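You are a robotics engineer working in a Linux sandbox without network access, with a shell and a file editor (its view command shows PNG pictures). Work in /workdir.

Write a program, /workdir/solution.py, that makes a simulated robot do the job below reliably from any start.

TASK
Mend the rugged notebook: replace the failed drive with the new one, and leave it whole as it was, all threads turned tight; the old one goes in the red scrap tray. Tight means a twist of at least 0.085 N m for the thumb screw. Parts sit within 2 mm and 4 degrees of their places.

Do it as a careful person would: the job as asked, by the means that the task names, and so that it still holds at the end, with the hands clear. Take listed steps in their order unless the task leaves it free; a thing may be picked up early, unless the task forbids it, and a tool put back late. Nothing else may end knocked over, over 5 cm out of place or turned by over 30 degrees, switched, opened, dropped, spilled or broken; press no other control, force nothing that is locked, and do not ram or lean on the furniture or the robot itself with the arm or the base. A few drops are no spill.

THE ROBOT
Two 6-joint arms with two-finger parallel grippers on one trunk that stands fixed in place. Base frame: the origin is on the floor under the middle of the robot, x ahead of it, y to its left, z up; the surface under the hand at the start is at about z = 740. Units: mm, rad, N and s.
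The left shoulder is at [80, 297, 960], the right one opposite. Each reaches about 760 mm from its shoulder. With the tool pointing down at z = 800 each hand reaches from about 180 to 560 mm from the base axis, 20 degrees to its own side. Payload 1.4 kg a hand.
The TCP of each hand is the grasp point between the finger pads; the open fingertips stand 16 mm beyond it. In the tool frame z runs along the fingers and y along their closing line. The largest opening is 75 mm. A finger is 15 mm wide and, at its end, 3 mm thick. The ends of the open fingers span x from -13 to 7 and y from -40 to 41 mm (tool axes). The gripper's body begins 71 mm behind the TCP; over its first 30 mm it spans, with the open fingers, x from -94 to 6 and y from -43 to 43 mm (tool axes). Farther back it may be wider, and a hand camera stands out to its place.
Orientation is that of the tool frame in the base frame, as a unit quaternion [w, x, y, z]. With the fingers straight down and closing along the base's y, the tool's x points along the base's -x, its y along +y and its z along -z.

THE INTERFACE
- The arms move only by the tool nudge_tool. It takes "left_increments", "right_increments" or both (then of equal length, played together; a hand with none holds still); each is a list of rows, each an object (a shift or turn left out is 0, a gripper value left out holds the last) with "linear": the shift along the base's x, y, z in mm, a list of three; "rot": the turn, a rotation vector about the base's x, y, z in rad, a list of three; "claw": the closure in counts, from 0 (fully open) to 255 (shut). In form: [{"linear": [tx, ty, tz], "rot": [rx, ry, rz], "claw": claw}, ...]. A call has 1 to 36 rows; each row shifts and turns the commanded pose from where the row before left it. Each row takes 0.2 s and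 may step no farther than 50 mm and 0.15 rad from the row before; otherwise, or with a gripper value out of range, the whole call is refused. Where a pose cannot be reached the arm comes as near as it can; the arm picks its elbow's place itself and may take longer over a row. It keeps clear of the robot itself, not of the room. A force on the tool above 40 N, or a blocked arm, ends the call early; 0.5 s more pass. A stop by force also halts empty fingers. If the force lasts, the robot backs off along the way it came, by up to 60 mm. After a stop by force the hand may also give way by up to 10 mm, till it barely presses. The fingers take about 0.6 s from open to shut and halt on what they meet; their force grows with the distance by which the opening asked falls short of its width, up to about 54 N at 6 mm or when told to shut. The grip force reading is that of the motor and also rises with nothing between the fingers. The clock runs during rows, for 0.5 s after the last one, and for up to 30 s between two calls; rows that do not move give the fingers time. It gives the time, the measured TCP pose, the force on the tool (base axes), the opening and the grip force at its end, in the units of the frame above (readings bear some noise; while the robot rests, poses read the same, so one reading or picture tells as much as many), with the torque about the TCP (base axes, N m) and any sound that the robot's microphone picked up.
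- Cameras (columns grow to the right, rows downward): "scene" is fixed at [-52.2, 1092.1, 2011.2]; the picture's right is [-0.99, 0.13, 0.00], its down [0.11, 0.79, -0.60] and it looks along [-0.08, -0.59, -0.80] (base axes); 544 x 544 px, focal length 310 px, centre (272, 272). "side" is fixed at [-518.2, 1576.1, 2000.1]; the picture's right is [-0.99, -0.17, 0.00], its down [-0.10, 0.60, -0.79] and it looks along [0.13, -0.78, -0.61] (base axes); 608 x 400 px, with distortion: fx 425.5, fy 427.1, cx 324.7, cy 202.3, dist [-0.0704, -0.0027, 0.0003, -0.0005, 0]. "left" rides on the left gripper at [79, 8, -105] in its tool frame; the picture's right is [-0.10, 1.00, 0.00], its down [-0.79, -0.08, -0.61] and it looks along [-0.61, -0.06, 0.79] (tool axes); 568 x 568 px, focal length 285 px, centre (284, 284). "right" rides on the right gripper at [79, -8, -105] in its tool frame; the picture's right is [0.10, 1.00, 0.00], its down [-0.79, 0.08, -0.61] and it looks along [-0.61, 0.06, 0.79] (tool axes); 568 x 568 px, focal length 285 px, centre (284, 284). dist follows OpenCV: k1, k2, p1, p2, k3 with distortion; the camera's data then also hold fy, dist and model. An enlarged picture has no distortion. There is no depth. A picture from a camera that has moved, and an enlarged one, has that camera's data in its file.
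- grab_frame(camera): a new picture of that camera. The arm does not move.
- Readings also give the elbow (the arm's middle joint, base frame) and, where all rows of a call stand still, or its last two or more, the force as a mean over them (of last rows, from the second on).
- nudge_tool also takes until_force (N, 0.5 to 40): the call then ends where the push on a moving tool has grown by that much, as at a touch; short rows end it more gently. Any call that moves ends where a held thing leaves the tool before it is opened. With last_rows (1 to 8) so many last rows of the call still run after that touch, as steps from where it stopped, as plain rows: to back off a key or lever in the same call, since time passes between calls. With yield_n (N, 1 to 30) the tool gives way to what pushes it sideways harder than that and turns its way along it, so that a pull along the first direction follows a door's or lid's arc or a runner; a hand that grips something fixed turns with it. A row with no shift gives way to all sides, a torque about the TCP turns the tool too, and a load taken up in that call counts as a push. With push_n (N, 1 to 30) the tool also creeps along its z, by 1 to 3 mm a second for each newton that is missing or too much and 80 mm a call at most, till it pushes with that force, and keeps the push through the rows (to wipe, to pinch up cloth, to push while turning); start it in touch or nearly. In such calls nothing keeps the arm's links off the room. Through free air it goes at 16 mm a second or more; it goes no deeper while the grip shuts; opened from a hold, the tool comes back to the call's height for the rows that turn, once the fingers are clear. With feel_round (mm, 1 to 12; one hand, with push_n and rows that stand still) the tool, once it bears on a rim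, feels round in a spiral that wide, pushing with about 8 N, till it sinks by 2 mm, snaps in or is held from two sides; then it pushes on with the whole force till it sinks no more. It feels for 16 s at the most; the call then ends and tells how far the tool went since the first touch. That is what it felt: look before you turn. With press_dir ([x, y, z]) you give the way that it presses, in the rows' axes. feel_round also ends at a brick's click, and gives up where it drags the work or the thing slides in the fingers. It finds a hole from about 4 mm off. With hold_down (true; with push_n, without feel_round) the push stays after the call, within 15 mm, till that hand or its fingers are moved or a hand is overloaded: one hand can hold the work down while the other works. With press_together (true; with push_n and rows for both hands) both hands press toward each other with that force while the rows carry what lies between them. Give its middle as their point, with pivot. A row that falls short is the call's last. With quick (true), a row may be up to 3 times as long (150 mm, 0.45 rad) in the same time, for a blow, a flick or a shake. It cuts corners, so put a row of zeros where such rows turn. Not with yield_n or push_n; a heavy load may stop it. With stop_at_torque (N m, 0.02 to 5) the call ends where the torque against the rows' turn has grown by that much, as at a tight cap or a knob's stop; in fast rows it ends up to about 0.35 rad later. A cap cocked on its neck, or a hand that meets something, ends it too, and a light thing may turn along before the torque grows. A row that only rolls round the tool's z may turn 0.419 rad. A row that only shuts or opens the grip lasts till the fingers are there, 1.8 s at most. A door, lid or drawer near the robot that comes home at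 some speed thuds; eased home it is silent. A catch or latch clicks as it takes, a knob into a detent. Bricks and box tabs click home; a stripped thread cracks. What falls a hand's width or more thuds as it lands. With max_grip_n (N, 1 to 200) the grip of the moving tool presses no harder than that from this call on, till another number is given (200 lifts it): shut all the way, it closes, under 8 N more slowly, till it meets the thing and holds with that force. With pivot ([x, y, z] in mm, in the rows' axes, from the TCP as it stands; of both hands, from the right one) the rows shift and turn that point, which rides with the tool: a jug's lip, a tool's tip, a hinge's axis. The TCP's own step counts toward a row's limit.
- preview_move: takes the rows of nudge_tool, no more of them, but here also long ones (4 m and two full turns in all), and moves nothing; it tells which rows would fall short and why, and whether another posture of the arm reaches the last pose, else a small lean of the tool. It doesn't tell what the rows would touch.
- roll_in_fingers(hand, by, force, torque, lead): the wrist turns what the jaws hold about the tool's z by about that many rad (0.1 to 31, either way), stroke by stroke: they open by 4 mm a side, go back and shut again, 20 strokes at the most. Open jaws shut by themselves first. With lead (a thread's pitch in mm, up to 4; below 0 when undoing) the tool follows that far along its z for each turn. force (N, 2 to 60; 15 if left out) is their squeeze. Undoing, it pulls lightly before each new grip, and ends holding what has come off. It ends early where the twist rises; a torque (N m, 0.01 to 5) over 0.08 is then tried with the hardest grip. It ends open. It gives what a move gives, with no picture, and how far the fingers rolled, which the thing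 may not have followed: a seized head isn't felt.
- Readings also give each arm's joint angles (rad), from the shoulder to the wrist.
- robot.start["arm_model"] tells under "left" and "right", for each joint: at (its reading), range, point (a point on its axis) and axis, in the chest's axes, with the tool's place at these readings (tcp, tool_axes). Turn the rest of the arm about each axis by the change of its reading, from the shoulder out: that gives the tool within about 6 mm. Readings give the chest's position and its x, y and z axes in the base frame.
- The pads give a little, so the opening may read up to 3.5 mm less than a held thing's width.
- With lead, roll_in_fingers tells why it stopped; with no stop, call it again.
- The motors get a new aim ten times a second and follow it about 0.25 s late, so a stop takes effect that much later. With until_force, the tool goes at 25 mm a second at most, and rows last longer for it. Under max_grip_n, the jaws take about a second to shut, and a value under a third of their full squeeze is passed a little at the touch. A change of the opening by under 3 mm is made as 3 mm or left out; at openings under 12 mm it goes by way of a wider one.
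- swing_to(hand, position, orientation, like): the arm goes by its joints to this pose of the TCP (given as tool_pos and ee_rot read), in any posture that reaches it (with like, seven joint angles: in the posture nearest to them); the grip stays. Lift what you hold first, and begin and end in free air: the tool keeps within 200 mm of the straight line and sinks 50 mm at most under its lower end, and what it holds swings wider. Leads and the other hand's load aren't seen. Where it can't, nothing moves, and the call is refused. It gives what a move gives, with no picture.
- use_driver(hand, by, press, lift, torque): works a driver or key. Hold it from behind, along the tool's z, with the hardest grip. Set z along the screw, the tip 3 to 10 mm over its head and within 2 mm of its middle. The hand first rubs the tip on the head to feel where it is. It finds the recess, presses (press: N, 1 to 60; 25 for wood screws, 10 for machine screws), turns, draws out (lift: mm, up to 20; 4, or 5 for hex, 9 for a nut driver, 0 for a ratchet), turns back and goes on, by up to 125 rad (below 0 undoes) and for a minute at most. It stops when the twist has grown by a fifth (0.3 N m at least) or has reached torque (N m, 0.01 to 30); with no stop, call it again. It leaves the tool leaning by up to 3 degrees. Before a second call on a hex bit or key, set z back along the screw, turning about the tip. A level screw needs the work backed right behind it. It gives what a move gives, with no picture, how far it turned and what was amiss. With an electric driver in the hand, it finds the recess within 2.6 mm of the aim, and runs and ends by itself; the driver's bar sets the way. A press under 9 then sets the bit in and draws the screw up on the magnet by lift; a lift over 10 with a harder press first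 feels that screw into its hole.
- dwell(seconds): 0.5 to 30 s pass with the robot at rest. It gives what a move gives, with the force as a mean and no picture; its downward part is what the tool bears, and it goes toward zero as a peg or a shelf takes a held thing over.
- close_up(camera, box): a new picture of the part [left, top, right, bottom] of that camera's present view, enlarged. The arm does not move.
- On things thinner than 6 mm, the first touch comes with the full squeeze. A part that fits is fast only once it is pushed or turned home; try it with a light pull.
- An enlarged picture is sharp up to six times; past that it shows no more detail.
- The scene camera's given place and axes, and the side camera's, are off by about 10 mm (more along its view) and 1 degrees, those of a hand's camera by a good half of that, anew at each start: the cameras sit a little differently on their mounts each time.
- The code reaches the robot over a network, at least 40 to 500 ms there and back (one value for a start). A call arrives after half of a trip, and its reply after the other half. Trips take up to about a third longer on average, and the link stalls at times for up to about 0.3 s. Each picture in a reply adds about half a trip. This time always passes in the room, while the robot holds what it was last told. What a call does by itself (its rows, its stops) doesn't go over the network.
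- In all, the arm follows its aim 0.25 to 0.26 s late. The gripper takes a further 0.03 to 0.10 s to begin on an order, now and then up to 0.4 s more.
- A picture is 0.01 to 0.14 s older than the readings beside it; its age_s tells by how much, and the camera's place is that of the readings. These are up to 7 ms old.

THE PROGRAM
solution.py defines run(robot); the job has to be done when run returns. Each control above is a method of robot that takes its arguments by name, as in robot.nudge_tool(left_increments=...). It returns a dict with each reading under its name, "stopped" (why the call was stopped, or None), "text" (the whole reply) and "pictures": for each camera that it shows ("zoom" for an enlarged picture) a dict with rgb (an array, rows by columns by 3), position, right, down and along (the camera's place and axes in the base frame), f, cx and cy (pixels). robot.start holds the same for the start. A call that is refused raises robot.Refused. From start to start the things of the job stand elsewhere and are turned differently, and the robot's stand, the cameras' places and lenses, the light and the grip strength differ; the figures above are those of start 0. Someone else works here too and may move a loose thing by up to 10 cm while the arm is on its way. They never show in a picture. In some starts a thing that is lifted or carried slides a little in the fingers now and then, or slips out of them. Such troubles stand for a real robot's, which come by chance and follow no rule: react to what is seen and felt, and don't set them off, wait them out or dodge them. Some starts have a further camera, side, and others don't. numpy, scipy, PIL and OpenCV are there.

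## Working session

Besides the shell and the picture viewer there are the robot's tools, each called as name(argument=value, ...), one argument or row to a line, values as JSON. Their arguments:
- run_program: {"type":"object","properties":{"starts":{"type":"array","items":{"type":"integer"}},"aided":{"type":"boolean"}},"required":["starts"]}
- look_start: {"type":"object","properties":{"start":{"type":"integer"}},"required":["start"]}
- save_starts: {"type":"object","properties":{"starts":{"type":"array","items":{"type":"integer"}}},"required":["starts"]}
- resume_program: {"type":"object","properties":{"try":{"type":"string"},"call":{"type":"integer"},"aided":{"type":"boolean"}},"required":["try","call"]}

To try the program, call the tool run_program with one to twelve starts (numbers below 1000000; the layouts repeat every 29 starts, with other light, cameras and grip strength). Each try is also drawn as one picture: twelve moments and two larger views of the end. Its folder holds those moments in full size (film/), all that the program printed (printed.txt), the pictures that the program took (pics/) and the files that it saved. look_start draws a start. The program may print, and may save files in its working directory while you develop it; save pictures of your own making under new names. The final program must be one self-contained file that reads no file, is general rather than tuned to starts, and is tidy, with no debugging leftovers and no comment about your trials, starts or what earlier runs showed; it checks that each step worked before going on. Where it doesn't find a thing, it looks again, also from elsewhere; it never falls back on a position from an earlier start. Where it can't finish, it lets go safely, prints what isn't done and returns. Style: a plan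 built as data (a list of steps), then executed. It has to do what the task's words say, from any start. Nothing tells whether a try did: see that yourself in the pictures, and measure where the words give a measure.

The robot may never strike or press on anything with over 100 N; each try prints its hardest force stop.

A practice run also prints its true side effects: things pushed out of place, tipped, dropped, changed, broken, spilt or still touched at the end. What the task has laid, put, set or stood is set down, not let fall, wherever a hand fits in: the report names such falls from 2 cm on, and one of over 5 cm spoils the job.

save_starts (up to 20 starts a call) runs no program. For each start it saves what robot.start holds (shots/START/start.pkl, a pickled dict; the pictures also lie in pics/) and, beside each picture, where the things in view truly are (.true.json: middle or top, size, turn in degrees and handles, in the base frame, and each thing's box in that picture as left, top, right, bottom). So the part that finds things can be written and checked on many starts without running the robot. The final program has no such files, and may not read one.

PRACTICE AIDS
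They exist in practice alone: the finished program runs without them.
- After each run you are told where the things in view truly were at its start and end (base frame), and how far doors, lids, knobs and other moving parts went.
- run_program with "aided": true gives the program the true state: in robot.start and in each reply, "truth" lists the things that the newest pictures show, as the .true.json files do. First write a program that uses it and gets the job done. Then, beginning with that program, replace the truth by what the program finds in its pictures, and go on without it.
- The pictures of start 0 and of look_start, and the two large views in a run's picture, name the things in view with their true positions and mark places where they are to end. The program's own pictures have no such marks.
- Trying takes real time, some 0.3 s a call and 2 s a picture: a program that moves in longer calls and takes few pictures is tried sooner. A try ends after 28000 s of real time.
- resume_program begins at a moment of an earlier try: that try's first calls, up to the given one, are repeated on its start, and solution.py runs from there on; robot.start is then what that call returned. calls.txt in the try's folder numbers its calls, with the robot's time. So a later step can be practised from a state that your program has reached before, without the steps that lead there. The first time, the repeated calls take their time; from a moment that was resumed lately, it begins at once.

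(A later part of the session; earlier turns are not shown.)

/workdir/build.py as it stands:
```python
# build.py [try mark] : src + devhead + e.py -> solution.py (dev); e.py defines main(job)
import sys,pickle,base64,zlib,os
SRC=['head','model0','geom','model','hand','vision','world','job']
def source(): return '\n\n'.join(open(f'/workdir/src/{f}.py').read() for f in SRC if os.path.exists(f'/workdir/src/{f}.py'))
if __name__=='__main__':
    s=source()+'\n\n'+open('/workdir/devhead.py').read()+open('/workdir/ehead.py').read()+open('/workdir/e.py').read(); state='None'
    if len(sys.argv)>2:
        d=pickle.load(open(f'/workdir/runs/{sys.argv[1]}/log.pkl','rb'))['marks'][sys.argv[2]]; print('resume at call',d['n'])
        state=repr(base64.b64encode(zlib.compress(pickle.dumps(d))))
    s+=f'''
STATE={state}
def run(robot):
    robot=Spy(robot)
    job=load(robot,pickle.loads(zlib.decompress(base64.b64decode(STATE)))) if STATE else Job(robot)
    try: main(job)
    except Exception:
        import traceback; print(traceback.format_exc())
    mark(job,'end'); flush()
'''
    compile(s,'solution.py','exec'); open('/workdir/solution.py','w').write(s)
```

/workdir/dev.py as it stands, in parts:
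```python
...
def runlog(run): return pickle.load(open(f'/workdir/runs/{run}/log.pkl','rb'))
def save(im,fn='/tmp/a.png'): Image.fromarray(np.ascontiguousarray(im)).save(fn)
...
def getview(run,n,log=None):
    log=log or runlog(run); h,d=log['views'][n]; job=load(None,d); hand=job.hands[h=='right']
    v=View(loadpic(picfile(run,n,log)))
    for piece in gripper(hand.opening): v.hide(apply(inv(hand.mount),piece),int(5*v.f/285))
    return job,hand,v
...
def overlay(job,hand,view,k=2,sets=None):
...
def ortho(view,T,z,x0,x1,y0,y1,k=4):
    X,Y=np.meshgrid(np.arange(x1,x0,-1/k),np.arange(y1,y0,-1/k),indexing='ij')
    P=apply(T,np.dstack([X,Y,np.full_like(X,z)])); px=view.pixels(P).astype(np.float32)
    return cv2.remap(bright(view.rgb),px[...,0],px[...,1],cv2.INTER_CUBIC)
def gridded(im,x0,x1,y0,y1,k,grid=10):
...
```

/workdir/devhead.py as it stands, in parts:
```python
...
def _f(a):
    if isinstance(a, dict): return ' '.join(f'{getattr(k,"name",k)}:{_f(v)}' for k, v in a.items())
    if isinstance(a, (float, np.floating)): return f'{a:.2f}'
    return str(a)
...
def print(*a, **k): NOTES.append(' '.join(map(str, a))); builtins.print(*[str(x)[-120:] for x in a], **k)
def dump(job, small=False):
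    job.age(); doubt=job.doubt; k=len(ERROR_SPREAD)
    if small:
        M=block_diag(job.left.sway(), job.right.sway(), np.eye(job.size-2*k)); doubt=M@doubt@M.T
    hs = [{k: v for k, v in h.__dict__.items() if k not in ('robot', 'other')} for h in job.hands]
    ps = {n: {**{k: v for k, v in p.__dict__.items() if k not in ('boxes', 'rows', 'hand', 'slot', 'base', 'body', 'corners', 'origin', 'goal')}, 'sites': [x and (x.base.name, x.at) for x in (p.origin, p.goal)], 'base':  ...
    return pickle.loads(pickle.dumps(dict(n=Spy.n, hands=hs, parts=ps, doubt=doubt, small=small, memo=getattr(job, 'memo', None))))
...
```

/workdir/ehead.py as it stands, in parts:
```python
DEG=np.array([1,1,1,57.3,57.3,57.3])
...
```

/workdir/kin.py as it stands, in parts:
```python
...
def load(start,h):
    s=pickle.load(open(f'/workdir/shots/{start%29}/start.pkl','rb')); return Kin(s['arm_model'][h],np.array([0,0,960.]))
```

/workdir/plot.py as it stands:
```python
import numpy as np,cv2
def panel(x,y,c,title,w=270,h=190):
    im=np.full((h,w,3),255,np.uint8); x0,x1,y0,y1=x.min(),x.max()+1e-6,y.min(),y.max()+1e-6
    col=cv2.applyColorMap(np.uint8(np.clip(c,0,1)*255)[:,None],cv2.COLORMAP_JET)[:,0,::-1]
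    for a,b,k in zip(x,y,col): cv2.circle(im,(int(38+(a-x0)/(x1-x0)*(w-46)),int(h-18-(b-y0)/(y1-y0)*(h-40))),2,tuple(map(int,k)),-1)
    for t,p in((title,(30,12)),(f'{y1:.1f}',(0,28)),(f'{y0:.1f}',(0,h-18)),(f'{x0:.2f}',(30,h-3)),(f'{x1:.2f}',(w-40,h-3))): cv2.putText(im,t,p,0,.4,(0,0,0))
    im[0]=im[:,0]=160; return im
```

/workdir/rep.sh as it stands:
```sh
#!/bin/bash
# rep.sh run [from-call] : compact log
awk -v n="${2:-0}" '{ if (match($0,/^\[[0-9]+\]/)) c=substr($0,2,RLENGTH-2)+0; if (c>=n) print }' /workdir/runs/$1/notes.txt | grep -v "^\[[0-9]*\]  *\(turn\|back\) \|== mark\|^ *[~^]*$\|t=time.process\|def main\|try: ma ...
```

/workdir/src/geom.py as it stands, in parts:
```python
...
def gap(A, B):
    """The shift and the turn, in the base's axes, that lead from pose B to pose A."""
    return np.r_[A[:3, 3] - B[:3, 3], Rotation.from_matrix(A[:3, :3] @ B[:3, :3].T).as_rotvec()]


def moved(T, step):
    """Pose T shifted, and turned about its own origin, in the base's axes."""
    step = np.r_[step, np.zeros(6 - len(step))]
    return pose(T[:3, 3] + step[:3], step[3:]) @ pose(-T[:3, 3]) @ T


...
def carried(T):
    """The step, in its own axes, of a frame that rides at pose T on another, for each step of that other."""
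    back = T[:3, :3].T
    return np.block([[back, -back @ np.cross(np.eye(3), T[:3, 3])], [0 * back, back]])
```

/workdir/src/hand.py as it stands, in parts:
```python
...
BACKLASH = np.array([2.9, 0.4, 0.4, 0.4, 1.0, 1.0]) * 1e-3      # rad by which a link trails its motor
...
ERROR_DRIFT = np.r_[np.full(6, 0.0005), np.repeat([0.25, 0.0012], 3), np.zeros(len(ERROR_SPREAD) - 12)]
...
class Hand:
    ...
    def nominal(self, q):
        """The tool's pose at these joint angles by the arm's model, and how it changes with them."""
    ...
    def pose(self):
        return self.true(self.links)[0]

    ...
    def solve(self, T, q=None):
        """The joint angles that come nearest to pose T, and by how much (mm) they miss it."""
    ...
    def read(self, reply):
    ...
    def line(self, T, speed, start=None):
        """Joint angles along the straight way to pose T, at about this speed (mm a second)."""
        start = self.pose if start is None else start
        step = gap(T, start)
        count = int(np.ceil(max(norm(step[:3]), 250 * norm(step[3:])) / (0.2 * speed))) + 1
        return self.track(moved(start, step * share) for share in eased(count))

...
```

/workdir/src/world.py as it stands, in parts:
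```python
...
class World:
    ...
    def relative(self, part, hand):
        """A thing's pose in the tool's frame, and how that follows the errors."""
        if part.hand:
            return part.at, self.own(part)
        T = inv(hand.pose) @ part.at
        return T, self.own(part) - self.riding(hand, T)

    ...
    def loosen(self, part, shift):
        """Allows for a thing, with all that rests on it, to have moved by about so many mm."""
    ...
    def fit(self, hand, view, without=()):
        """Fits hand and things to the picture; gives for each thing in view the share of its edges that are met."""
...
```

```bash
cd /workdir && export OMP_NUM_THREADS=1; python erep.py 600 notebook | cut -c1-130; for p in new_drive old_drive tray block caddy left_screw; do echo "-- $p"; python erep.py 300 $p | cut -c1-130; done
```

```text
1 88.5 * 44.3  | n 14324 found 1.00 met 0.70 d [-0.57 -0.    0.42] con 1.14/1.40
2 * -119.5 44.3  | n 4606 found 1.00 met 0.68 d [0.   0.79 0.66] con 1.33/1.40
2 * -119.5 46.0  | n 6079 found 1.00 met 0.96 d [-0.   -0.01  0.34] con 1.46/1.40
3 -36.5 * 44.3  | n 7803 found 1.00 met 0.59 d [ 0.13 -0.   -0.25] con 1.61/1.40
5 * -145.0 7.3  | n 3816 found 1.00 met 0.71 d [-0.    0.11  0.72] con 0.89/1.10
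6 107.0 * 46.0  | n 2481 found 0.60 met 0.49 d [0.33 0.   0.07] con 0.30/0.61
7 -45.1 * 46.0  | n 8366 found 1.00 met 0.90 d [-0.05 -0.   -0.36] con 1.38/1.37
9 * 107.1 46.0  | n 608 found 1.00 met 0.96 d [-0.   -0.38  0.01] con 1.80/1.37
10 * -107.1 46.0  | n 1279 found 1.00 met 0.55 d [-0.    0.49  0.05] con 1.74/1.37
12 * 37.0 46.0  | n 995 found 0.99 met 0.87 d [ 0.   -0.15  0.34] con 0.63/0.70
12 103.8 * 46.0  | n 3856 found 0.95 met 0.73 d [-0.13  0.    0.43] con 0.45/0.70
18 * -145.0 26.0  | n 670 found 1.00 met 0.86 d [-0.   -0.35  0.2 ] con 1.21/1.40
20 * -145.0 26.0  | n 635 found 1.00 met 0.88 d [ 0.   -0.37  0.2 ] con 1.20/1.40
21 * 145.0 26.0  | n 669 found 1.00 met 0.99 d [-0.    0.32  0.21] con 1.26/1.40
22 * -145.0 26.0  | n 600 found 1.00 met 0.90 d [-0.   -0.36  0.18] con 1.08/1.40
23 * 145.0 26.0  | n 643 found 1.00 met 0.95 d [-0.    0.36  0.23] con 1.31/1.40
37 * 7.2 25.6  | n 843 found 0.71 met 0.61 d [ 0.   -0.09 -0.26] con 0.28/0.60
37 * 76.0 25.6  | n 759 found 0.53 met 0.42 d [ 0.    0.62 -0.44] con 0.23/0.60
37 79.6 * 25.6  | n 2829 found 0.98 met 0.46 d [ 0.53  0.   -1.06] con 0.41/1.40
38 68.8 * 25.6  | n 2374 found 1.00 met 0.95 d [-0.41  0.    0.71] con 1.31/1.40
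41 * 64.8 31.6 C | n 762 found 1.00 met 0.97 d [ 0.    0.07 -0.55] con 1.46/0.88
41 18.2 * 31.6  | n 704 found 1.00 met 0.98 d [ 0.32  0.   -0.35] con 2.34/1.40
43 z43.0  | n 1434 found 0.99 met 0.81 d [0.44 0.   0.32] con 1.38/1.40
44 flank  | n 664 found 0.87 met 0.48 d [-0.02  0.   -0.  ] con 1.09/1.40
44 z43.0  | n 2297 found 0.99 met 0.68 d [0.22 0.   0.31] con 1.78/1.40
44 z43.0 C | n 1339 found 0.99 met 0.70 d [0.5  0.   0.16] con 0.82/0.88
45 z30.7  | n 907 found 0.99 met 0.94 d [-0.12  0.    0.4 ] con 0.97/1.36
54 * -6.4 26.1 C | n 939 found 0.99 met 0.92 d [ 0.   -0.01 -0.38] con 0.93/0.88
-- new_drive
0 * -49.5 0.0  | n 2431 found 0.86 met 0.40 d [-0.    0.4  -0.56] con 0.65/0.41
0 -34.6 -49.5 *  | n 317 found 0.93 met 0.14 d [-0.17  0.85  0.  ] con 1.68/1.40
0 34.6 * 0.0  | n 380 found 0.75 met 0.12 d [-1.21 -0.    0.74] con 0.70/0.96
0 34.6 * 9.5  | n 3979 found 1.00 met 0.99 d [-0.02 -0.   -0.39] con 1.62/0.41
0 34.6 -49.5 *  | n 310 found 0.95 met 0.21 d [0.47 0.87 0.  ] con 1.56/1.40
1 * 50.0 0.0  | n 543 found 1.00 met 0.73 d [0.   0.09 0.41] con 0.93/1.40
2 -2.6 * 20.4 C | n 410 found 0.85 met 0.78 d [ 0.09 -0.   -0.43] con 0.35/0.88
2 2.6 * 20.4  | n 452 found 0.77 met 0.48 d [-0.12  0.    0.81] con 0.29/1.04
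3 * -36.0 9.5  | n 840 found 0.99 met 0.90 d [-0.   -0.18  0.53] con 1.28/1.40
-- old_drive
0 -34.6 * 9.5  | n 1110 found 0.85 met 0.63 d [-0.01  0.   -1.04] con 0.62/1.14
2 -2.6 -11.0 *  | n 333 found 0.99 met 0.86 d [0.36 0.02 0.  ] con 0.62/0.78
2 2.6 * 20.4  | n 898 found 0.97 met 0.65 d [-0.04  0.    0.54] con 0.63/1.40
3 * -36.0 9.5  | n 722 found 0.98 met 0.63 d [ 0.   -1.11  0.27] con 0.49/1.14
3 26.2 * 9.5  | n 4393 found 0.92 met 0.89 d [-0.   0.   0.4] con 0.46/1.14
4 * -36.0 9.5  | n 863 found 1.00 met 0.71 d [ 0.   -1.13  0.24] con 1.77/1.40
-- tray
0 * 72.2 24.0  | n 531 found 0.99 met 0.59 d [-0.    0.16 -0.08] con 0.56/1.40
0 * 74.4 2.0  | n 1178 found 0.94 met 0.76 d [-0.   -0.69 -0.64] con 0.63/1.40
0 * 74.4 24.0  | n 2478 found 0.98 met 0.88 d [ 0.    0.12 -0.47] con 1.29/1.40
0 55.3 74.4 *  | n 912 found 0.61 met 0.12 d [-1.7  -1.38  0.  ] con 0.27/1.40
1 52.7 * 24.0  | n 1312 found 0.99 met 0.68 d [-0.2  -0.   -0.58] con 0.82/1.14
1 55.3 * 2.0  | n 2349 found 1.00 met 0.77 d [-0.21  0.   -0.84] con 0.96/1.40
1 55.3 * 24.0  | n 4062 found 0.96 met 0.28 d [-1.32 -0.   -0.97] con 0.97/1.40
2 * -72.2 24.0  | n 302 found 0.96 met 0.40 d [-0.   -0.42  0.47] con 0.41/1.40
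2 * -74.4 2.0  | n 1186 found 0.92 met 0.64 d [ 0.    0.73 -0.57] con 0.67/1.40
2 * -74.4 24.0  | n 2462 found 0.97 met 0.83 d [-0.    0.23 -0.43] con 1.20/1.40
2 -55.3 -74.4 *  | n 660 found 0.67 met 0.25 d [ 1.63  1.46 -0.  ] con 0.41/1.40
3 -52.7 * 24.0  | n 1183 found 0.96 met 0.51 d [-0.88 -0.   -0.31] con 0.68/1.14
3 -55.3 * 2.0  | n 1919 found 0.98 met 0.56 d [-0.36 -0.   -0.33] con 0.67/1.40
3 -55.3 * 24.0  | n 4107 found 0.99 met 0.62 d [ 0.53 -0.   -0.92] con 1.11/1.40
-- block
0 * -60.0 0.0  | n 652 found 0.94 met 0.81 d [ 0.   -0.18  0.34] con 0.67/1.08
0 * -60.0 16.0 C | n 642 found 1.00 met 0.94 d [ 0.    0.1  -0.31] con 1.28/0.88
0 * 60.0 0.0  | n 1144 found 0.73 met 0.59 d [0.   0.13 0.33] con 0.47/1.08
0 -20.0 -60.0 *  | n 790 found 0.97 met 0.84 d [ 0.3  -0.21  0.  ] con 0.49/1.08
0 20.0 * 0.0  | n 1889 found 0.76 met 0.58 d [ 0.13 -0.    0.07] con 0.32/1.08
0 20.0 60.0 *  | n 493 found 0.81 met 0.66 d [-0.17  0.11 -0.  ] con 0.38/1.08
-- caddy
1 -26.8 * 12.2  | n 2328 found 0.84 met 0.44 d [-0.14 -0.   -0.08] con 0.39/0.73
3 * 37.9 12.2  | n 877 found 0.76 met 0.68 d [ 0.   -0.02 -0.07] con 0.27/0.41
5 -38.5 * 0.0  | n 777 found 0.96 met 0.56 d [-0.03 -0.    0.9 ] con 0.98/0.49
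5 -38.5 * 0.0 C | n 1706 found 0.03 met 0.00 d [-1.71  0.    0.92] con -0.17/0.88
9 * -36.9 21.0 C | n 416 found 1.00 met 0.93 d [ 0.   -0.41 -0.61] con 0.89/0.88
-- left_screw
```

```bash
cd /workdir && export OMP_NUM_THREADS=1; cat > low.py <<'E'
import pickle,glob,sys,numpy as np
thr=float(sys.argv[1])
for name in sys.argv[2:]:
  name=name.replace('_',' '); print('--',name)
  for f in sorted(glob.glob('/tmp/estat_*.pkl')):
    out,sh=pickle.load(open(f,'rb'))
    print(f[11:-4],' '.join(f'{n}:{met:.2f}/{len(pts)}' for n,nm,met,pts,*_ in out if nm==name and met<thr)[:600])
E
python low.py 0.45 notebook block new_drive tray
```

```text
-- notebook
043_start0 248:0.43/71 250:0.28/54 412:0.42/261 416:0.37/210 493:0.30/43 518:0.32/318 570:0.41/446 682:0.42/79 687:0.28/82 700:0.30/82
043_start20 390:0.20/50 400:0.36/90 541:0.36/329 543:0.34/328 820:0.26/88
043_start4 65:0.34/90 132:0.35/87 134:0.40/82 367:0.32/457 380:0.02/187 384:0.05/188 387:0.04/195 389:0.08/183 398:0.14/184 406:0.17/181 418:0.39/287 420:0.34/284 424:0.43/226 471:0.43/292 560:0.43/260 603:0.37/250 622:0.15/251 684:0.43/246 705:0.19/251 712:0.28/304 719:0.45/241 820:0.43/221 831:0.33/173 846:0.27/459 955:0.34/76 957:0.29/78 962:0.30/82 972:0.31/84 1060:0.21/73 1062:0.28/72
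043_start8 158:0.30/51 205:0.26/48 224:0.08/21 473:0.39/315 499:0.44/250 527:0.35/505 721:0.00/118 738:0.44/138
-- block
043_start0 152:0.00/115 398:0.33/143 539:0.26/46 758:0.36/159
043_start20 173:0.36/148 264:0.28/154 277:0.39/141 367:0.23/15 390:0.33/141 412:0.13/31 520:0.40/106 690:0.39/142 777:0.45/161 779:0.39/161 784:0.39/160 823:0.39/68 890:0.27/76 925:0.14/68
043_start4 150:0.18/115 246:0.38/158 259:0.25/142 380:0.01/152 384:0.01/148 387:0.40/144 389:0.01/147 813:0.38/42 820:0.45/24 825:0.29/47 1055:0.34/144 1193:0.39/39
043_start8 332:0.14/12 444:0.07/63 613:0.35/154 703:0.14/162 705:0.14/153 708:0.19/143 713:0.28/39 715:0.37/28 719:0.30/25 728:0.40/16 733:0.25/51 738:0.26/35
-- new drive
043_start0 464:0.28/39 529:0.19/41 531:0.30/17
043_start20 471:0.15/82 554:0.33/38 576:0.31/16
043_start4 605:0.41/126 714:0.26/124 846:0.35/72
043_start8 
-- tray
043_start0 450:0.00/16 462:0.15/27 464:0.32/17 470:0.22/36 485:0.17/137 493:0.41/198 496:0.40/62 507:0.00/41 509:0.01/30 516:0.00/12 518:0.00/12 551:0.16/155 568:0.07/70 573:0.07/68 575:0.06/65 579:0.04/57 584:0.08/64 589:0.02/51 648:0.00/18 663:0.43/124 667:0.28/74 698:0.00/51 756:0.44/194 766:0.42/182 768:0.33/186 770:0.38/182
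043_start20 446:0.01/61 480:0.00/185 487:0.37/186 497:0.00/39 499:0.01/36 503:0.05/27 507:0.02/35 509:0.11/23 528:0.02/64 530:0.03/69 538:0.02/64 541:0.01/61 543:0.01/61 563:0.07/169 567:0.06/162 569:0.03/144 574:0.27/174 578:0.26/121 581:0.34/82 588:0.33/154 593:0.25/143 600:0.20/135 608:0.05/68 610:0.40/89 657:0.07/67 669:0.01/57 671:0.00/38 673:0.00/34 675:0.00/32 684:0.16/110 695:0.00/51 697:0.00/24 708:0.00/20 710:0.00/29 712:0.00/25 715:0.00/17 720:0.00/55 725:0.00/58 786:0.42/104 791:0.10/180 793:0.03/153 799:0.04/167 801:0.09/149 805:0.05/143 812:0.04/157 815:0.01/160 820:0.12/191 823:0.44/130 825
043_start4 453:0.01/28 462:0.02/23 468:0.00/25 471:0.01/27 508:0.28/13 513:0.00/44 519:0.36/191 820:0.37/104 827:0.42/119 844:0.23/140 851:0.09/131 859:0.00/27 861:0.21/108 908:0.02/25 919:0.11/79 921:0.03/74 927:0.00/70 929:0.01/63 931:0.01/64 942:0.41/27 949:0.00/31 951:0.00/28 955:0.00/28 957:0.00/26 962:0.00/25 967:0.00/30 972:0.19/27 1062:0.08/152 1067:0.07/146 1084:0.04/139 1096:0.18/37 1169:0.24/36 1171:0.41/93 1173:0.42/31 1181:0.16/15 1184:0.10/14 1200:0.00/17
043_start8 444:0.17/101 450:0.42/121 452:0.34/80 454:0.30/48 463:0.34/13 493:0.26/89 499:0.21/43 506:0.39/194 508:0.38/177 511:0.44/174 513:0.41/148 518:0.42/81 520:0.37/76 525:0.41/74 538:0.38/88 543:0.05/75 628:0.36/165 713:0.21/130 715:0.44/89 719:0.01/86 728:0.02/80 733:0.14/117 736:0.36/40 738:0.21/83
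```

```bash
cd /workdir && export OMP_NUM_THREADS=1; cat > sh2.py <<'E'
# sh2.py k cols start:n ... (run prefix in env R) : overlays after the fit
exec(open("/workdir/dev.py").read())
k=float(sys.argv[1]); cols=int(sys.argv[2]); ims=[]; Ls={}
for a in sys.argv[3:]:
    s,n=a.split(':'); run=os.environ.get('R','043')+'_start'+s; L=Ls[run]=Ls.get(run) or runlog(run)
    job,hand,v=getview(run,int(n),L); met=job.fit(hand,v) if not os.environ.get('NOFIT') else {}; print(a,_f(met))
    ims.append(cv2.resize(overlay(job,hand,v,2,[] if os.environ.get('RAW') else None),None,fx=k/2,fy=k/2,interpolation=cv2.INTER_AREA))
while len(ims)%cols: ims.append(0*ims[0])
save(np.vstack([np.hstack(ims[i:i+cols]) for i in range(0,len(ims),cols)]))
E
python sh2.py 1.1 3 4:367 4:384 4:622 20:541 20:567 8:705
```

```text
4:367 notebook:0.32 caddy:0.53 old drive:0.27 inner screw:0.26
4:384 notebook:0.05 block:0.01 left screw:0.05 right screw:0.07
4:622 notebook:0.15 new drive:0.25
20:541 notebook:0.35 old drive:1.00 new drive:0.95 tray:0.01
20:567 notebook:0.53 caddy:0.82 old drive:0.96 new drive:0.75 tray:0.06 block:0.76
8:705 old drive:0.94 tray:0.63 block:0.14 right screw:1.00
```

View /tmp/a.png

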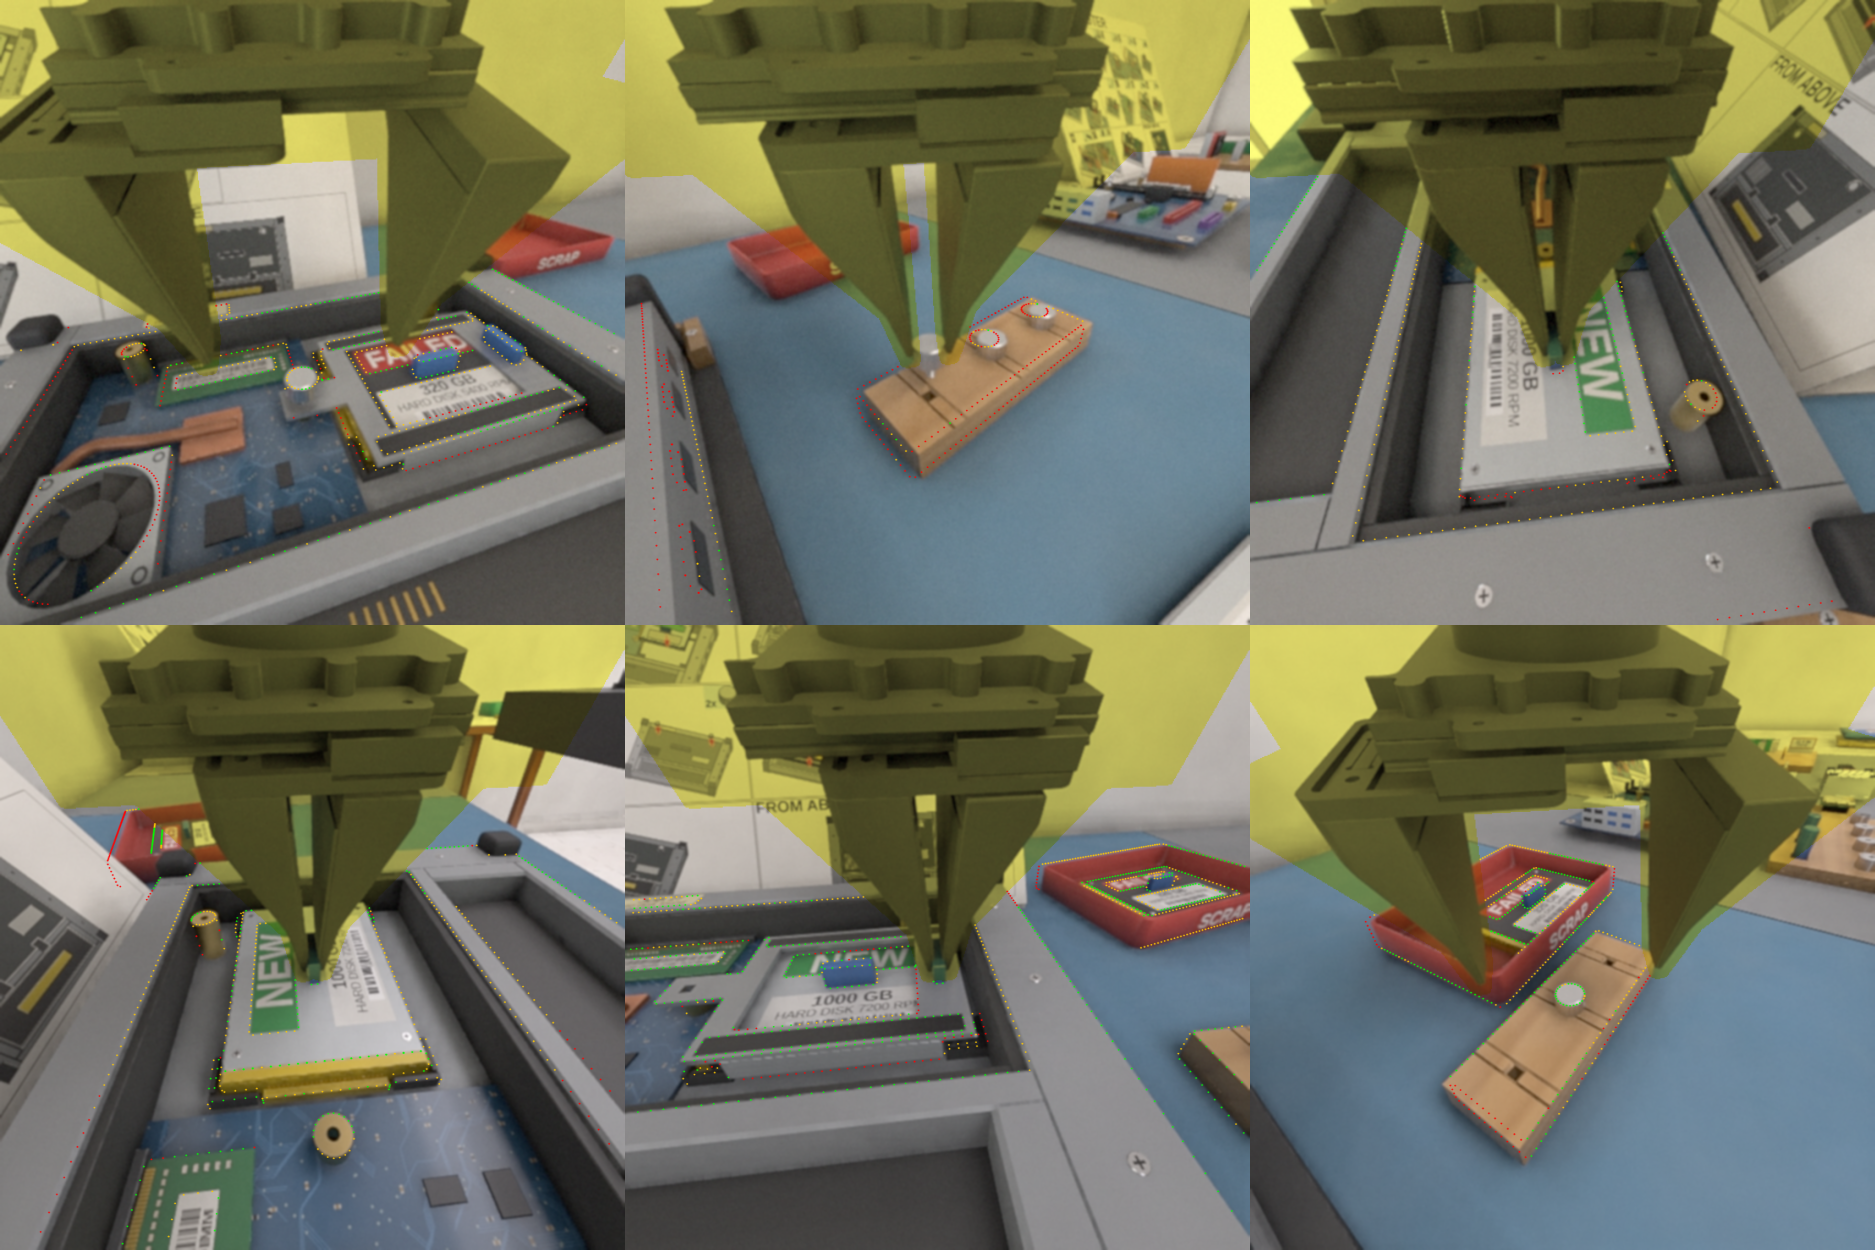

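```bash
cd /workdir && ./rep.sh 043_start4 360 170 | head -42; ./rep.sh 043_start8 696 170 | head -14
```

```text
[361] look nb:0.53 caddy:0.85 old drive:0.79 block:0.85 left screw:0.53 right screw:1.00 inner screw:0.97
[363] look nb:0.68 cover:0.75 battery:0.62 caddy:0.75 old drive:0.98 inner screw:1.00
[363]   screw [-0.13 -0.2   4.25  0.43 -0.34 -8.86] [(S, [561, 223, 778], 61, 0), (S, [510, -89, 756], 169, 0), (S, [511, -50, 756], 96, 0)]
[363] #### done 8 undo the caddys screw cpu 7.25 time 969.10 [(steel caddy, [560, 169, 771], -89, 0), (cover, [471, 539, 746], 0, 0), (drive, [376, -40, 750], 77, 0), (ba
[363] route inner screw left 12.80 0.35 block [ 0. 40. 16.] -0.60
[365] look nb:0.59 caddy:0.88 old drive:0.90 inner screw:0.91
[367] look nb:0.22 caddy:0.31 old drive:0.33 inner screw:0.27
[367]   loosened nb:0.49 caddy:0.90 old drive:0.85 inner screw:0.98
[369]   align 0.73 [ 0.36 -0.14  1.9  -0.15 -1.53 -0.  ]
[370] look nb:0.55 caddy:0.85 old drive:0.82 inner screw:0.95
[370]   align 0.86 [ 0.44 -0.28  1.85 -0.24 -1.99  0.  ]
[371]   at grip [ 0.97  0.03  1.99 -0.05 -0.09 -0.04] [ 4.38 -0.84 -0.19]
[372] look nb:0.56 caddy:0.84 old drive:0.94 inner screw:0.83
[374]   shut 12.50 [ 1.36 -0.21  2.96  0.    0.25 -0.05]
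[374]   in hand [2.32 0.   2.22]
[375]   lifted [-0.06  0.04 15.46 -0.01 -0.04  0.02] [ 1.79 -0.01 -1.48]
[378] look nb:0.94 block:0.91 left screw:0.75 right screw:0.72
[380] look nb:0.04 block:0.01 left screw:0.11 right screw:0.05
[380]   without 
[383]   align 0.31 [-0.35  0.16 -0.13  0.05 -0.12  0.03]
[384] look nb:0.07 block:0.01 left screw:0.07 right screw:0.06
[384]   without 
[384]   align 0.31 [-0.35  0.16 -0.13  0.05 -0.12  0.03]
[387] look nb:0.03 block:0.61 left screw:0.77 right screw:0.83
[387]   without block:0.38 left screw:0.88 right screw:0.75
[387]   offset [ 2.43  3.67 -1.98 -0.07 -0.17  0.51] -1.96
[389] look nb:0.08 block:0.01 left screw:0.03 right screw:0.04
[389]   without 
[397]   align 1.18 [ 1.06 -0.79  1.5  -0.77 -0.8  -0.09]
[398] look nb:0.10 block:0.76 left screw:0.92 right screw:0.78
[398]   without block:0.81 left screw:0.93 right screw:0.79
[405]   align 0.27 [-0.22  0.32 -0.94 -0.24 -0.05  0.15]
[406] look nb:0.15 block:0.73 left screw:0.78 right screw:0.78
[406]   without block:0.88 left screw:0.78 right screw:0.77
[406]   align 0.47 [ 0.08  0.08 -0.98 -0.22 -0.05  0.18]
[409] look nb:0.48 block:0.92 left screw:0.88 right screw:0.73
[409]   offset [-0.11  0.25  1.08  0.09 -0.15 -0.08] 1.11
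[414] look nb:0.95 block:0.91 left screw:0.82 right screw:0.87 inner screw:0.88
[414]   offset [-0.74  0.   -0.01  0.   -0.   -0.06] -0.01
[414] #### done 9 put it in the block cpu 8.33 time 1062.50 [(cover, [471, 539, 746], 0, 0), (drive, [376, -40, 750], 77, 0), (battery, [467, 430, 754], 0, 0), (S, [509, 
[414] route caddy left 5 0.35 cover [ 0.  75.   3.6] -1.57
[416] look nb:0.62 caddy:0.90 old drive:0.94 block:0.96 inner screw:0.80
[699] look nb:0.84 cover:0.63 battery:0.87 left screw:0.96
[701] look nb:0.82 cover:0.95 old drive:0.72 block:0.87 left screw:0.98 right screw:1.00
[701]   screw [ 0.26 -0.02 -0.13  0.4   0.19 -6.22] [(S, [510, 253, 786], -157, 0), (S, [409, -98, 756], -142, 0)]
[701] #### done 18 fit the covers left screw and tighten it cpu 21.79 time 1772.80 [(steel caddy, [460, 120, 771], -90, 0), (cover, [460, 166, 789], -90, 0), (drive, [460
[701] route right screw left 12.80 0.25 notebook [ 76.  -88.   50.8] -0.47
[703] look nb:0.71 old drive:0.98 tray:0.15 block:0.29 right screw:0.04
[703]   loosened nb:0.63 old drive:0.98 tray:0.21 block:0.31 right screw:0.89
[703]   without nb:0.71 old drive:0.98 right screw:0.89
[705] look old drive:0.93 tray:0.06 block:0.30 right screw:0.91
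[705]   without old drive:0.93 right screw:0.91
[706]   align 0.75 [ 0.57  0.06  1.88 -0.37 -0.26 -0.05]
[707]   at grip [-0.   -0.65  0.31  0.33  0.22  0.06] [-0.26  0.22  1.04]
[708] look old drive:0.88 tray:0.17 block:0.34 right screw:0.58
[708]   without old drive:1.00 right screw:0.64
```

```bash
cd /workdir && export OMP_NUM_THREADS=1; cat > jump.py <<'E'
exec(open("/workdir/dev.py").read())
run=sys.argv[1]; L=runlog(run); a,b=map(int,sys.argv[2:4]); ref=None
for n in sorted(L['views']):
    if not a<=n<=b: continue
    job,hand,v=getview(run,n,L); T0=hand.pose; P=job.parts[sys.argv[4]]; A0=P.at
    ref=A0 if ref is None else ref
    sd=np.sqrt(np.diag(job.relative(P,hand)[1]@job.doubt@job.relative(P,hand)[1].T))
    hand.wander=(10*ERROR_DRIFT)**2; met=job.fit(hand,v)
    T=ref@inv(P.at)@hand.pose; N,J=hand.nominal(hand.motors)
    print(n,f'{met.get(P,0):.2f}','corr',gap(A0@inv(P.at)@hand.pose,T0)*DEG,'sd',(sd*DEG)[3:],'e',np.round(np.linalg.solve(J,gap(T,N))*1e3),'q',hand.motors,np.round(hand.play/BACKLASH))
E
python jump.py 043_start4 361 416 block
```

```text
Traceback (most recent call last):
  File "/workdir/jump.py", line 10, in <module>
    print(n,f'{met.get(P,0):.2f}','corr',gap(A0@inv(P.at)@hand.pose,T0)*DEG,'sd',(sd*DEG)[3:],'e',np.round(np.linalg.solve(J,gap(T,N))*1e3),'q',hand.motors,np.round(hand.play/BACKLASH))
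                                                                        ^^^
NameError: name 'DEG' is not defined
```

```bash
cd /workdir && export OMP_NUM_THREADS=1; echo "DEG=np.array([1,1,1,57.3,57.3,57.3])" >> dev.py; python jump.py 043_start4 378 414 block;  python jump.py 043_start4 359 372 notebook
```

```text
378 0.94 corr [-2.25 -1.33 -0.55 -0.27 -0.03 -0.39] sd [0.21 0.25 0.24] e [  14.  -59.  120. -112.   18.   -1.] q [ 0.58  1.16  0.71  0.97  1.54 -0.  ] [-1. -1.  1. -1.  1.  1.]
380 0.83 corr [ 2.11  3.05  0.2  -0.23 -0.36  0.36] sd [0.19 0.24 0.18] e [   7.  -66.  136. -124.   17.   -2.] q [0.6  1.21 0.66 0.96 1.56 0.01] [-1. -1.  1.  1. -1. -1.]
384 0.94 corr [ 2.73  2.98 -0.25 -0.2  -0.49  0.42] sd [0.2  0.24 0.18] e [  13.  -63.  132. -124.   21.   -1.] q [0.59 1.22 0.67 0.95 1.55 0.01] [ 1. -0. -1.  1.  1. -1.]
387 0.86 corr [ 2.26  3.46  1.65 -0.22 -0.32  0.33] sd [0.22 0.26 0.97] e [  12.  -63.  123. -113.   17.   -2.] q [0.59 1.21 0.71 0.91 1.56 0.01] [ 1.  1. -1.  1. -1. -1.]
389 0.86 corr [-2.84  1.69  1.14  0.64 -0.11  0.15] sd [0.21 0.24 0.26] e [ 18. -57. 109. -94.  32.   7.] q [ 0.59  1.18  0.76  0.9   1.55 -0.  ] [ 1.  1. -1.  1.  1.  1.]
398 0.83 corr [-2.47  1.43  2.09  0.54 -0.25  0.11] sd [0.22 0.26 0.26] e [  15.  -62.  115. -100.   30.    6.] q [ 0.59  1.2   0.71  0.94  1.56 -0.  ] [ 0. -1.  1. -1.  1.  1.]
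406 0.71 corr [-2.11  1.59  2.66  0.63 -0.23  0.28] sd [0.21 0.25 0.22] e [ 14. -62. 115. -97.  31.   4.] q [ 0.59  1.19  0.73  0.92  1.56 -0.  ] [-0.  1.  1. -1.  1. -1.]
409 0.92 corr [-0.    0.62  1.43  0.27 -0.26  0.05] sd [0.22 0.25 0.97] e [ 16. -52.  97. -93.  23.  -0.] q [0.59 1.18 0.81 0.85 1.55 0.  ] [ 1.  1. -1.  1. -1. -1.]
414 0.90 corr [-1.12  0.69 -0.76 -0.13 -0.05 -0.  ] sd [0.21 0.25 0.54] e [  10.  -56.  115. -108.   15.   -3.] q [ 0.59  1.13  0.72  0.99  1.56 -0.  ] [ 0.  1.  1. -1. -1. -1.]
361 0.78 corr [-0.24  0.39  0.13  0.16  0.05 -0.02] sd [0.44 0.5  0.46] e [ 11. -40.  78. -90.  15.  -2.] q [ 0.14  1.17  0.64  1.36  1.31 -1.5 ] [ 1.  1.  1. -1. -1.  1.]
363 0.81 corr [ 0.48 -0.11  0.28 -0.1  -0.06  0.13] sd [0.34 0.4  0.14] e [  9. -33.  62. -76.  13.   3.] q [0.15 1.17 0.64 1.36 1.81 1.5 ] [-1. -1. -1.  1. -1. -1.]
365 0.88 corr [ 1.35  3.07 -0.69  0.13 -0.28  0.33] sd [0.16 0.17 0.13] e [  12.  -61.  102. -102.   26.    4.] q [ 0.15  0.91  1.03  0.92  1.56 -0.  ] [ 1.  1. -1.  1.  1.  1.]
367 0.84 corr [ 0.1  -2.28 -0.46 -0.21  0.06 -0.35] sd [0.1  0.13 0.08] e [ 11. -49.  80. -90.  23.   2.] q [ 0.15  0.93  1.13  0.78  1.56 -0.  ] [-1. -1. -1.  1.  1.  1.]
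370 0.84 corr [-0.64  0.26  0.11  0.08 -0.17 -0.07] sd [0.09 0.16 0.08] e [ 16. -48.  80. -88.  22.   2.] q [ 0.14  0.93  1.15  0.76  1.56 -0.  ] [ 1.  1. -1.  1. -1.  1.]
372 0.89 corr [-0.59 -0.25  0.02 -0.1   0.05 -0.08] sd [0.08 0.13 0.08] e [ 14. -42.  68. -79.  19.   2.] q [ 0.15  0.92  1.23  0.65  1.56 -0.  ] [ 0.  1. -1.  1. -1.  1.]
```

```bash
cd /workdir && export OMP_NUM_THREADS=1; cat > jump2.py <<'E'
exec(open("/workdir/dev.py").read())
for run in sys.argv[1:]:
  L=runlog(run); ref=None; out=[]
  for n in sorted(L['views']):
    if n<22: continue
    job,hand,v=getview(run,n,L); P=job.notebook
    if hand.name!='left': continue
    ref=P.at if ref is None else ref
    hand.wander=(6*ERROR_DRIFT)**2; hand.wander[0]=0.005**2; met=job.fit(hand,v)
    F=job.relative(P,hand)[1]; C=F@job.doubt@F.T; K=carried(inv(P.at)@hand.pose); sd=np.sqrt(np.diag(K@C@K.T))
    T=ref@inv(P.at)@hand.pose; N,J=hand.nominal(hand.motors)
    out.append((n,met.get(P,0),sd,gap(T,N),J,hand.motors,hand.play))
  pickle.dump(out,open(f'/tmp/jump_{run}.pkl','wb'))
E
(python jump2.py 043_start0 043_start8 & python jump2.py 043_start4 043_start20; wait)
cat > jump3.py <<'E'
exec(open("/workdir/dev.py").read())
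import plot
ims=[]
for s in (0,4,8,20):
    run=f'043_start{s}'; out=[o for o in pickle.load(open(f'/tmp/jump_{run}.pkl','rb')) if o[1]>0.55 and o[2][:3].max()<0.6]
    lat=np.array([o[3][:3]@o[4][:3,0]/(o[4][:3,0]@o[4][:3,0])*1e3 for o in out]); q=np.array([o[5] for o in out]); p=np.array([o[6][0] for o in out])*1e3; n=np.array([o[0] for o in out])
    A=np.c_[p,np.ones(len(q)),q[:,:5]-q[:,:5].mean(0),np.cos(q[:,5]),np.sin(q[:,5]),n/1000]
    w=np.ones(len(q))
    for _ in range(10):
        c=np.linalg.lstsq(A*w[:,None],lat*w,rcond=None)[0]; r=lat-A@c; w=1/np.sqrt(1+(r/1.0)**2)
    print(run,len(out),'play coef',c[0].round(2),'res pct',np.percentile(r,[1,5,25,75,95,99]))
    im=np.full((260,1800,3),255,np.uint8)
    for k in range(len(r)):
        x=10+int(k*1780/len(r)); cv2.circle(im,(x,130-int(15*(r[k]+c[0]*p[k]))),3,(255,0,0),-1); cv2.circle(im,(x,130-int(15*p[k])),3,(0,0,255),1); cv2.line(im,(x,130-int(15*(r[k]+c[0]*p[k]))),(x,130-int(15*p[k])),(150,150,150))
        if k%8==0: cv2.putText(im,str(n[k]),(x-10,255),0,.4,(0,0,0))
    ims.append(im)
save(np.vstack(ims))
E
python jump3.py
```

```text
043_start0 72 play coef 0.91 res pct [-2.64 -1.26 -0.39  0.34  0.93  1.1 ]
043_start4 163 play coef 0.93 res pct [-5.3  -2.44 -0.47  0.49  2.06  4.45]
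043_start8 100 play coef 0.98 res pct [-2.18 -1.75 -0.49  0.77  8.27 16.45]
043_start20 103 play coef 0.81 res pct [-9.92 -5.09 -0.64  0.5   4.15  5.75]
```

View /tmp/a.png

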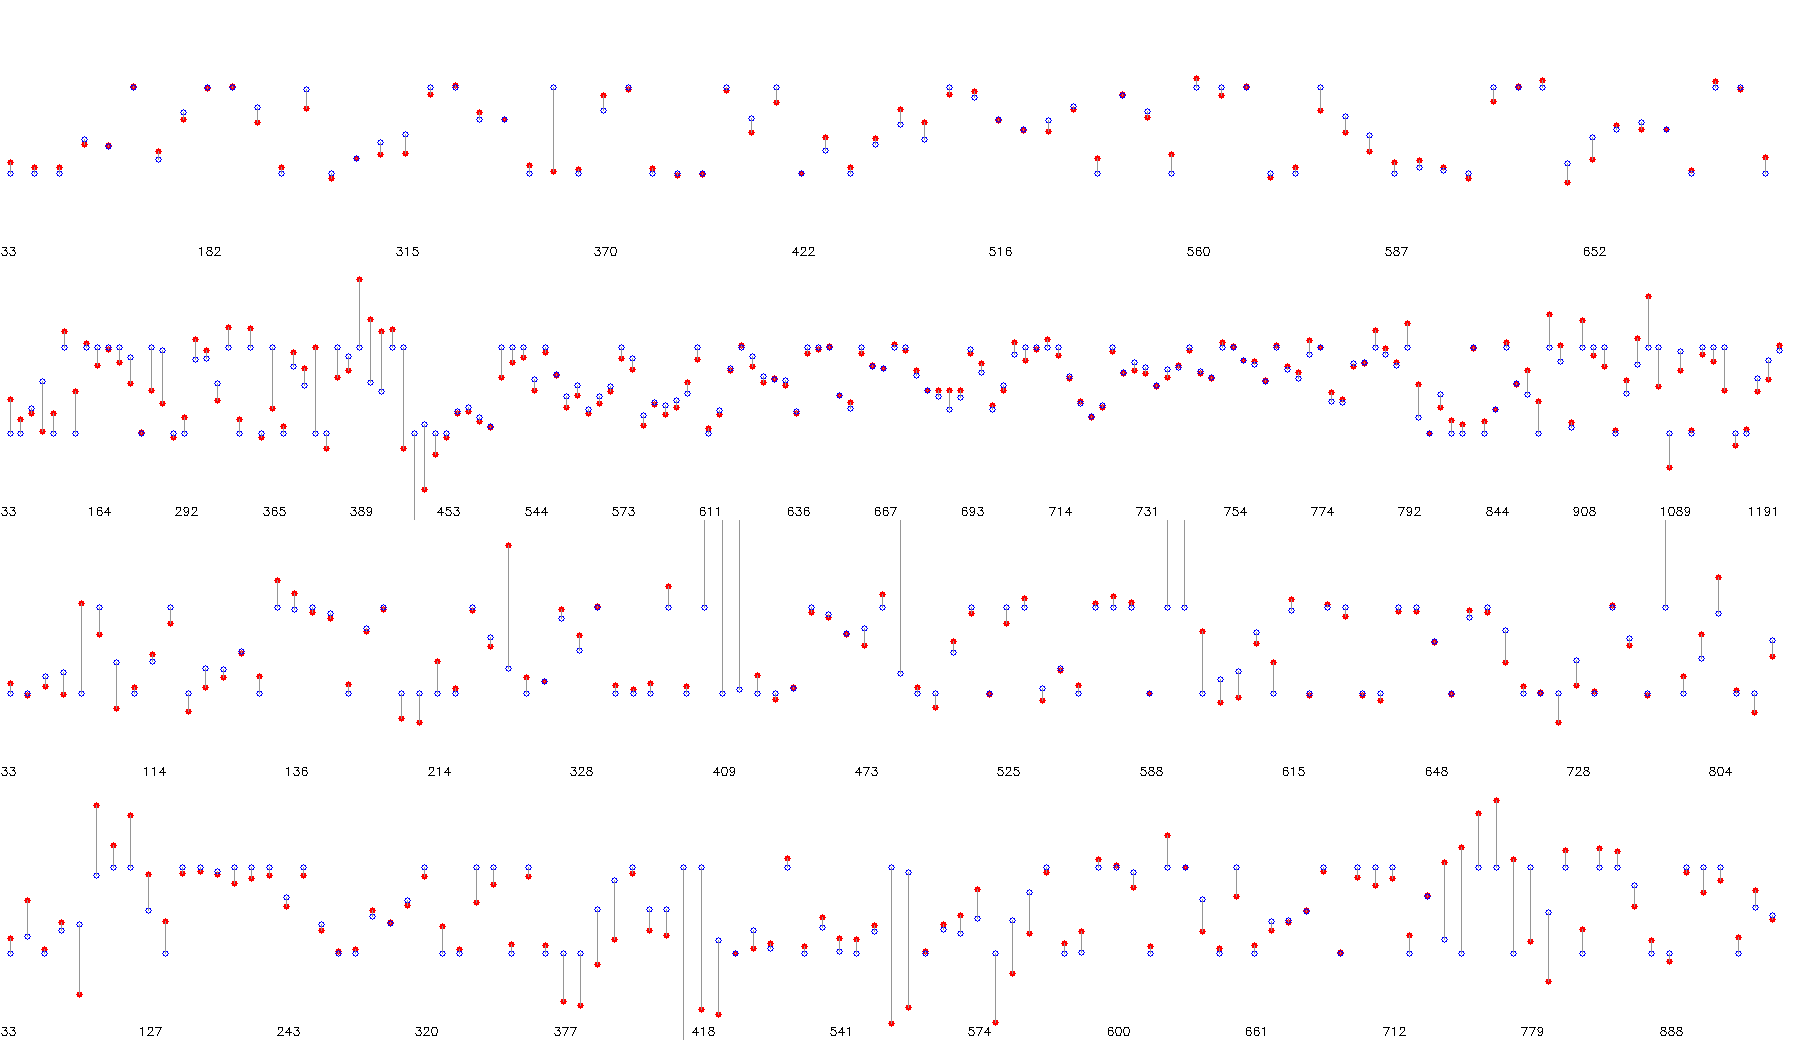

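```bash
cd /workdir && export OMP_NUM_THREADS=1; cat > jump4.py <<'E'
exec(open("/workdir/dev.py").read())
for s in (0,4,8):
    run=f'043_start{s}'; L=runlog(run); out=[o for o in pickle.load(open(f'/tmp/jump_{run}.pkl','rb')) if o[1]>0.55 and o[2][:3].max()<0.6]
    lat=np.array([o[3][:3]@o[4][:3,0]/(o[4][:3,0]@o[4][:3,0])*1e3 for o in out]); q=np.array([o[5] for o in out]); p=np.array([o[6][0] for o in out])*1e3; n=np.array([o[0] for o in out])
    A=np.c_[p,np.ones(len(q)),q[:,:5]-q[:,:5].mean(0),np.cos(q[:,5]),np.sin(q[:,5]),n/1000]
    w=np.ones(len(q))
    for _ in range(10):
        c=np.linalg.lstsq(A*w[:,None],lat*w,rcond=None)[0]; r=lat-A@c; w=1/np.sqrt(1+(r/1.0)**2)
    log={l[0]:l for l in L['log']}
    for k in range(len(r)):
        l=log[n[k]-1]
        if l[1]!='nudge_tool' or 'left_increments' not in l[2]: continue
        job=load(None,L['views'][n[k]][1]); h=job.left; h.error=0*h.error; T=h.aim; qq=h.motors; js=[]
        for row in l[2]['left_increments'][::-1]:
            qq=h.solve(T,qq)[0]; js.append((qq[0]-h.motors[0])*1e3); T=moved(T,-np.r_[row.get('linear',[0,0,0]),row.get('rot',[0,0,0])])
        js=np.array(js[::-1]); tr=(h.motors[0]-log[max(m for m in log if m<n[k]-1 and 'left_joint angles' in log[m][3])][3]['left_joint angles'][0])*1e3
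        back=(js*np.sign(tr)).max()-js[-1]*np.sign(tr)
        if abs(tr)>8 and (2.5<abs(r[k])<7 or back>4): print(s,n[k],f'play {p[k]:.1f} true {r[k]+c[0]*p[k]:.1f} travel {tr:.0f}',np.round(js[-14:]).astype(int))
E
python jump4.py
```

```text
4 378 play -2.9 true 2.9 travel 432 [-226 -175 -126  -81  -43  -13    7   14   13   13   -4   -4   -4   -4]
4 428 play 2.9 true -3.9 travel -908 [280 213 152  99  56  23   2  -5  -5  -5  -5  -5  -5  -5]
4 1041 play 2.9 true 6.3 travel -244 [216 189 154 115  76  41  14  -4  -4  -4  -4]
```

```bash
cd /workdir && export OMP_NUM_THREADS=1; grep -h "route.*drive" runs/043_*/notes.txt | cut -c1-90; cat > orth.py <<'E'
# orth.py part z x0 x1 y0 y1 k start:n ...
exec(open("/workdir/dev.py").read())
name=sys.argv[1].replace('_',' '); z=float(sys.argv[2]); b=[int(a) for a in sys.argv[3:8]]; ims=[]; Ls={}
for a in sys.argv[8:]:
    s,n=a.split(':'); run=os.environ.get('R','043')+'_start'+s; L=Ls[run]=Ls.get(run) or runlog(run)
    n=min(m for m in L['views'] if m>=int(n)); job,hand,v=getview(run,n,L); P=job.parts[name]; job.loosen(P,1); hand.wander=(4*ERROR_DRIFT)**2; met=job.fit(hand,v); print(s,n,_f(met))
    ims.append(gridded(ortho(v,inv(hand.pose@hand.mount)@P.pose,z,*b),*b))
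if len(ims)%2: ims.append(0*ims[0])
save(np.vstack([np.hstack(ims[i:i+2]) for i in range(0,len(ims),2)]))
E
python orth.py new_drive 9.5 -45 45 -62 62 6 4:611 20:538 20:525 8:447
```

```text
[439] route old drive left 5.20 0.25 bench [355.4   39.38   0.  ] 0.00
[470] route old drive right 22 0.55 tray [0. 0. 4.] 3.14
[493] route new drive left 5.20 0.25 notebook [ 26. -60.  21.] 0.00
[436] route old drive left 5.20 0.25 bench [ 337.1  -101.04    0.  ] 1.48
[466] route old drive right 22 0.35 tray [0. 0. 4.] 0.00
[493] route new drive right 5.20 0.25 bench [ 342.79 -116.27    0.  ] -0.52
[515] route new drive left 5.20 0.25 notebook [ 26. -60.  21.] 0.00
[448] route old drive left 5.20 0.35 bench [369.61  84.25   0.  ] -0.00
[495] route old drive right 22 0.55 tray [11.48 15.   19.7 ] 3.14
[519] route new drive left 5.20 0.00 notebook [ 26. -60.  21.] 0.00
[421] route old drive left 5.20 0.45 tray [-10.88 -15.    17.24] 0.00
[450] route new drive left 5.20 0.25 notebook [ 26. -60.  21.] 0.00
4 611 notebook:0.66 new drive:0.48
20 538 notebook:0.57 old drive:0.81 new drive:0.78 tray:0.02
20 525 new drive:0.95 block:0.46
8 450 old drive:0.82 tray:0.80 block:0.40 inner screw:0.77
```

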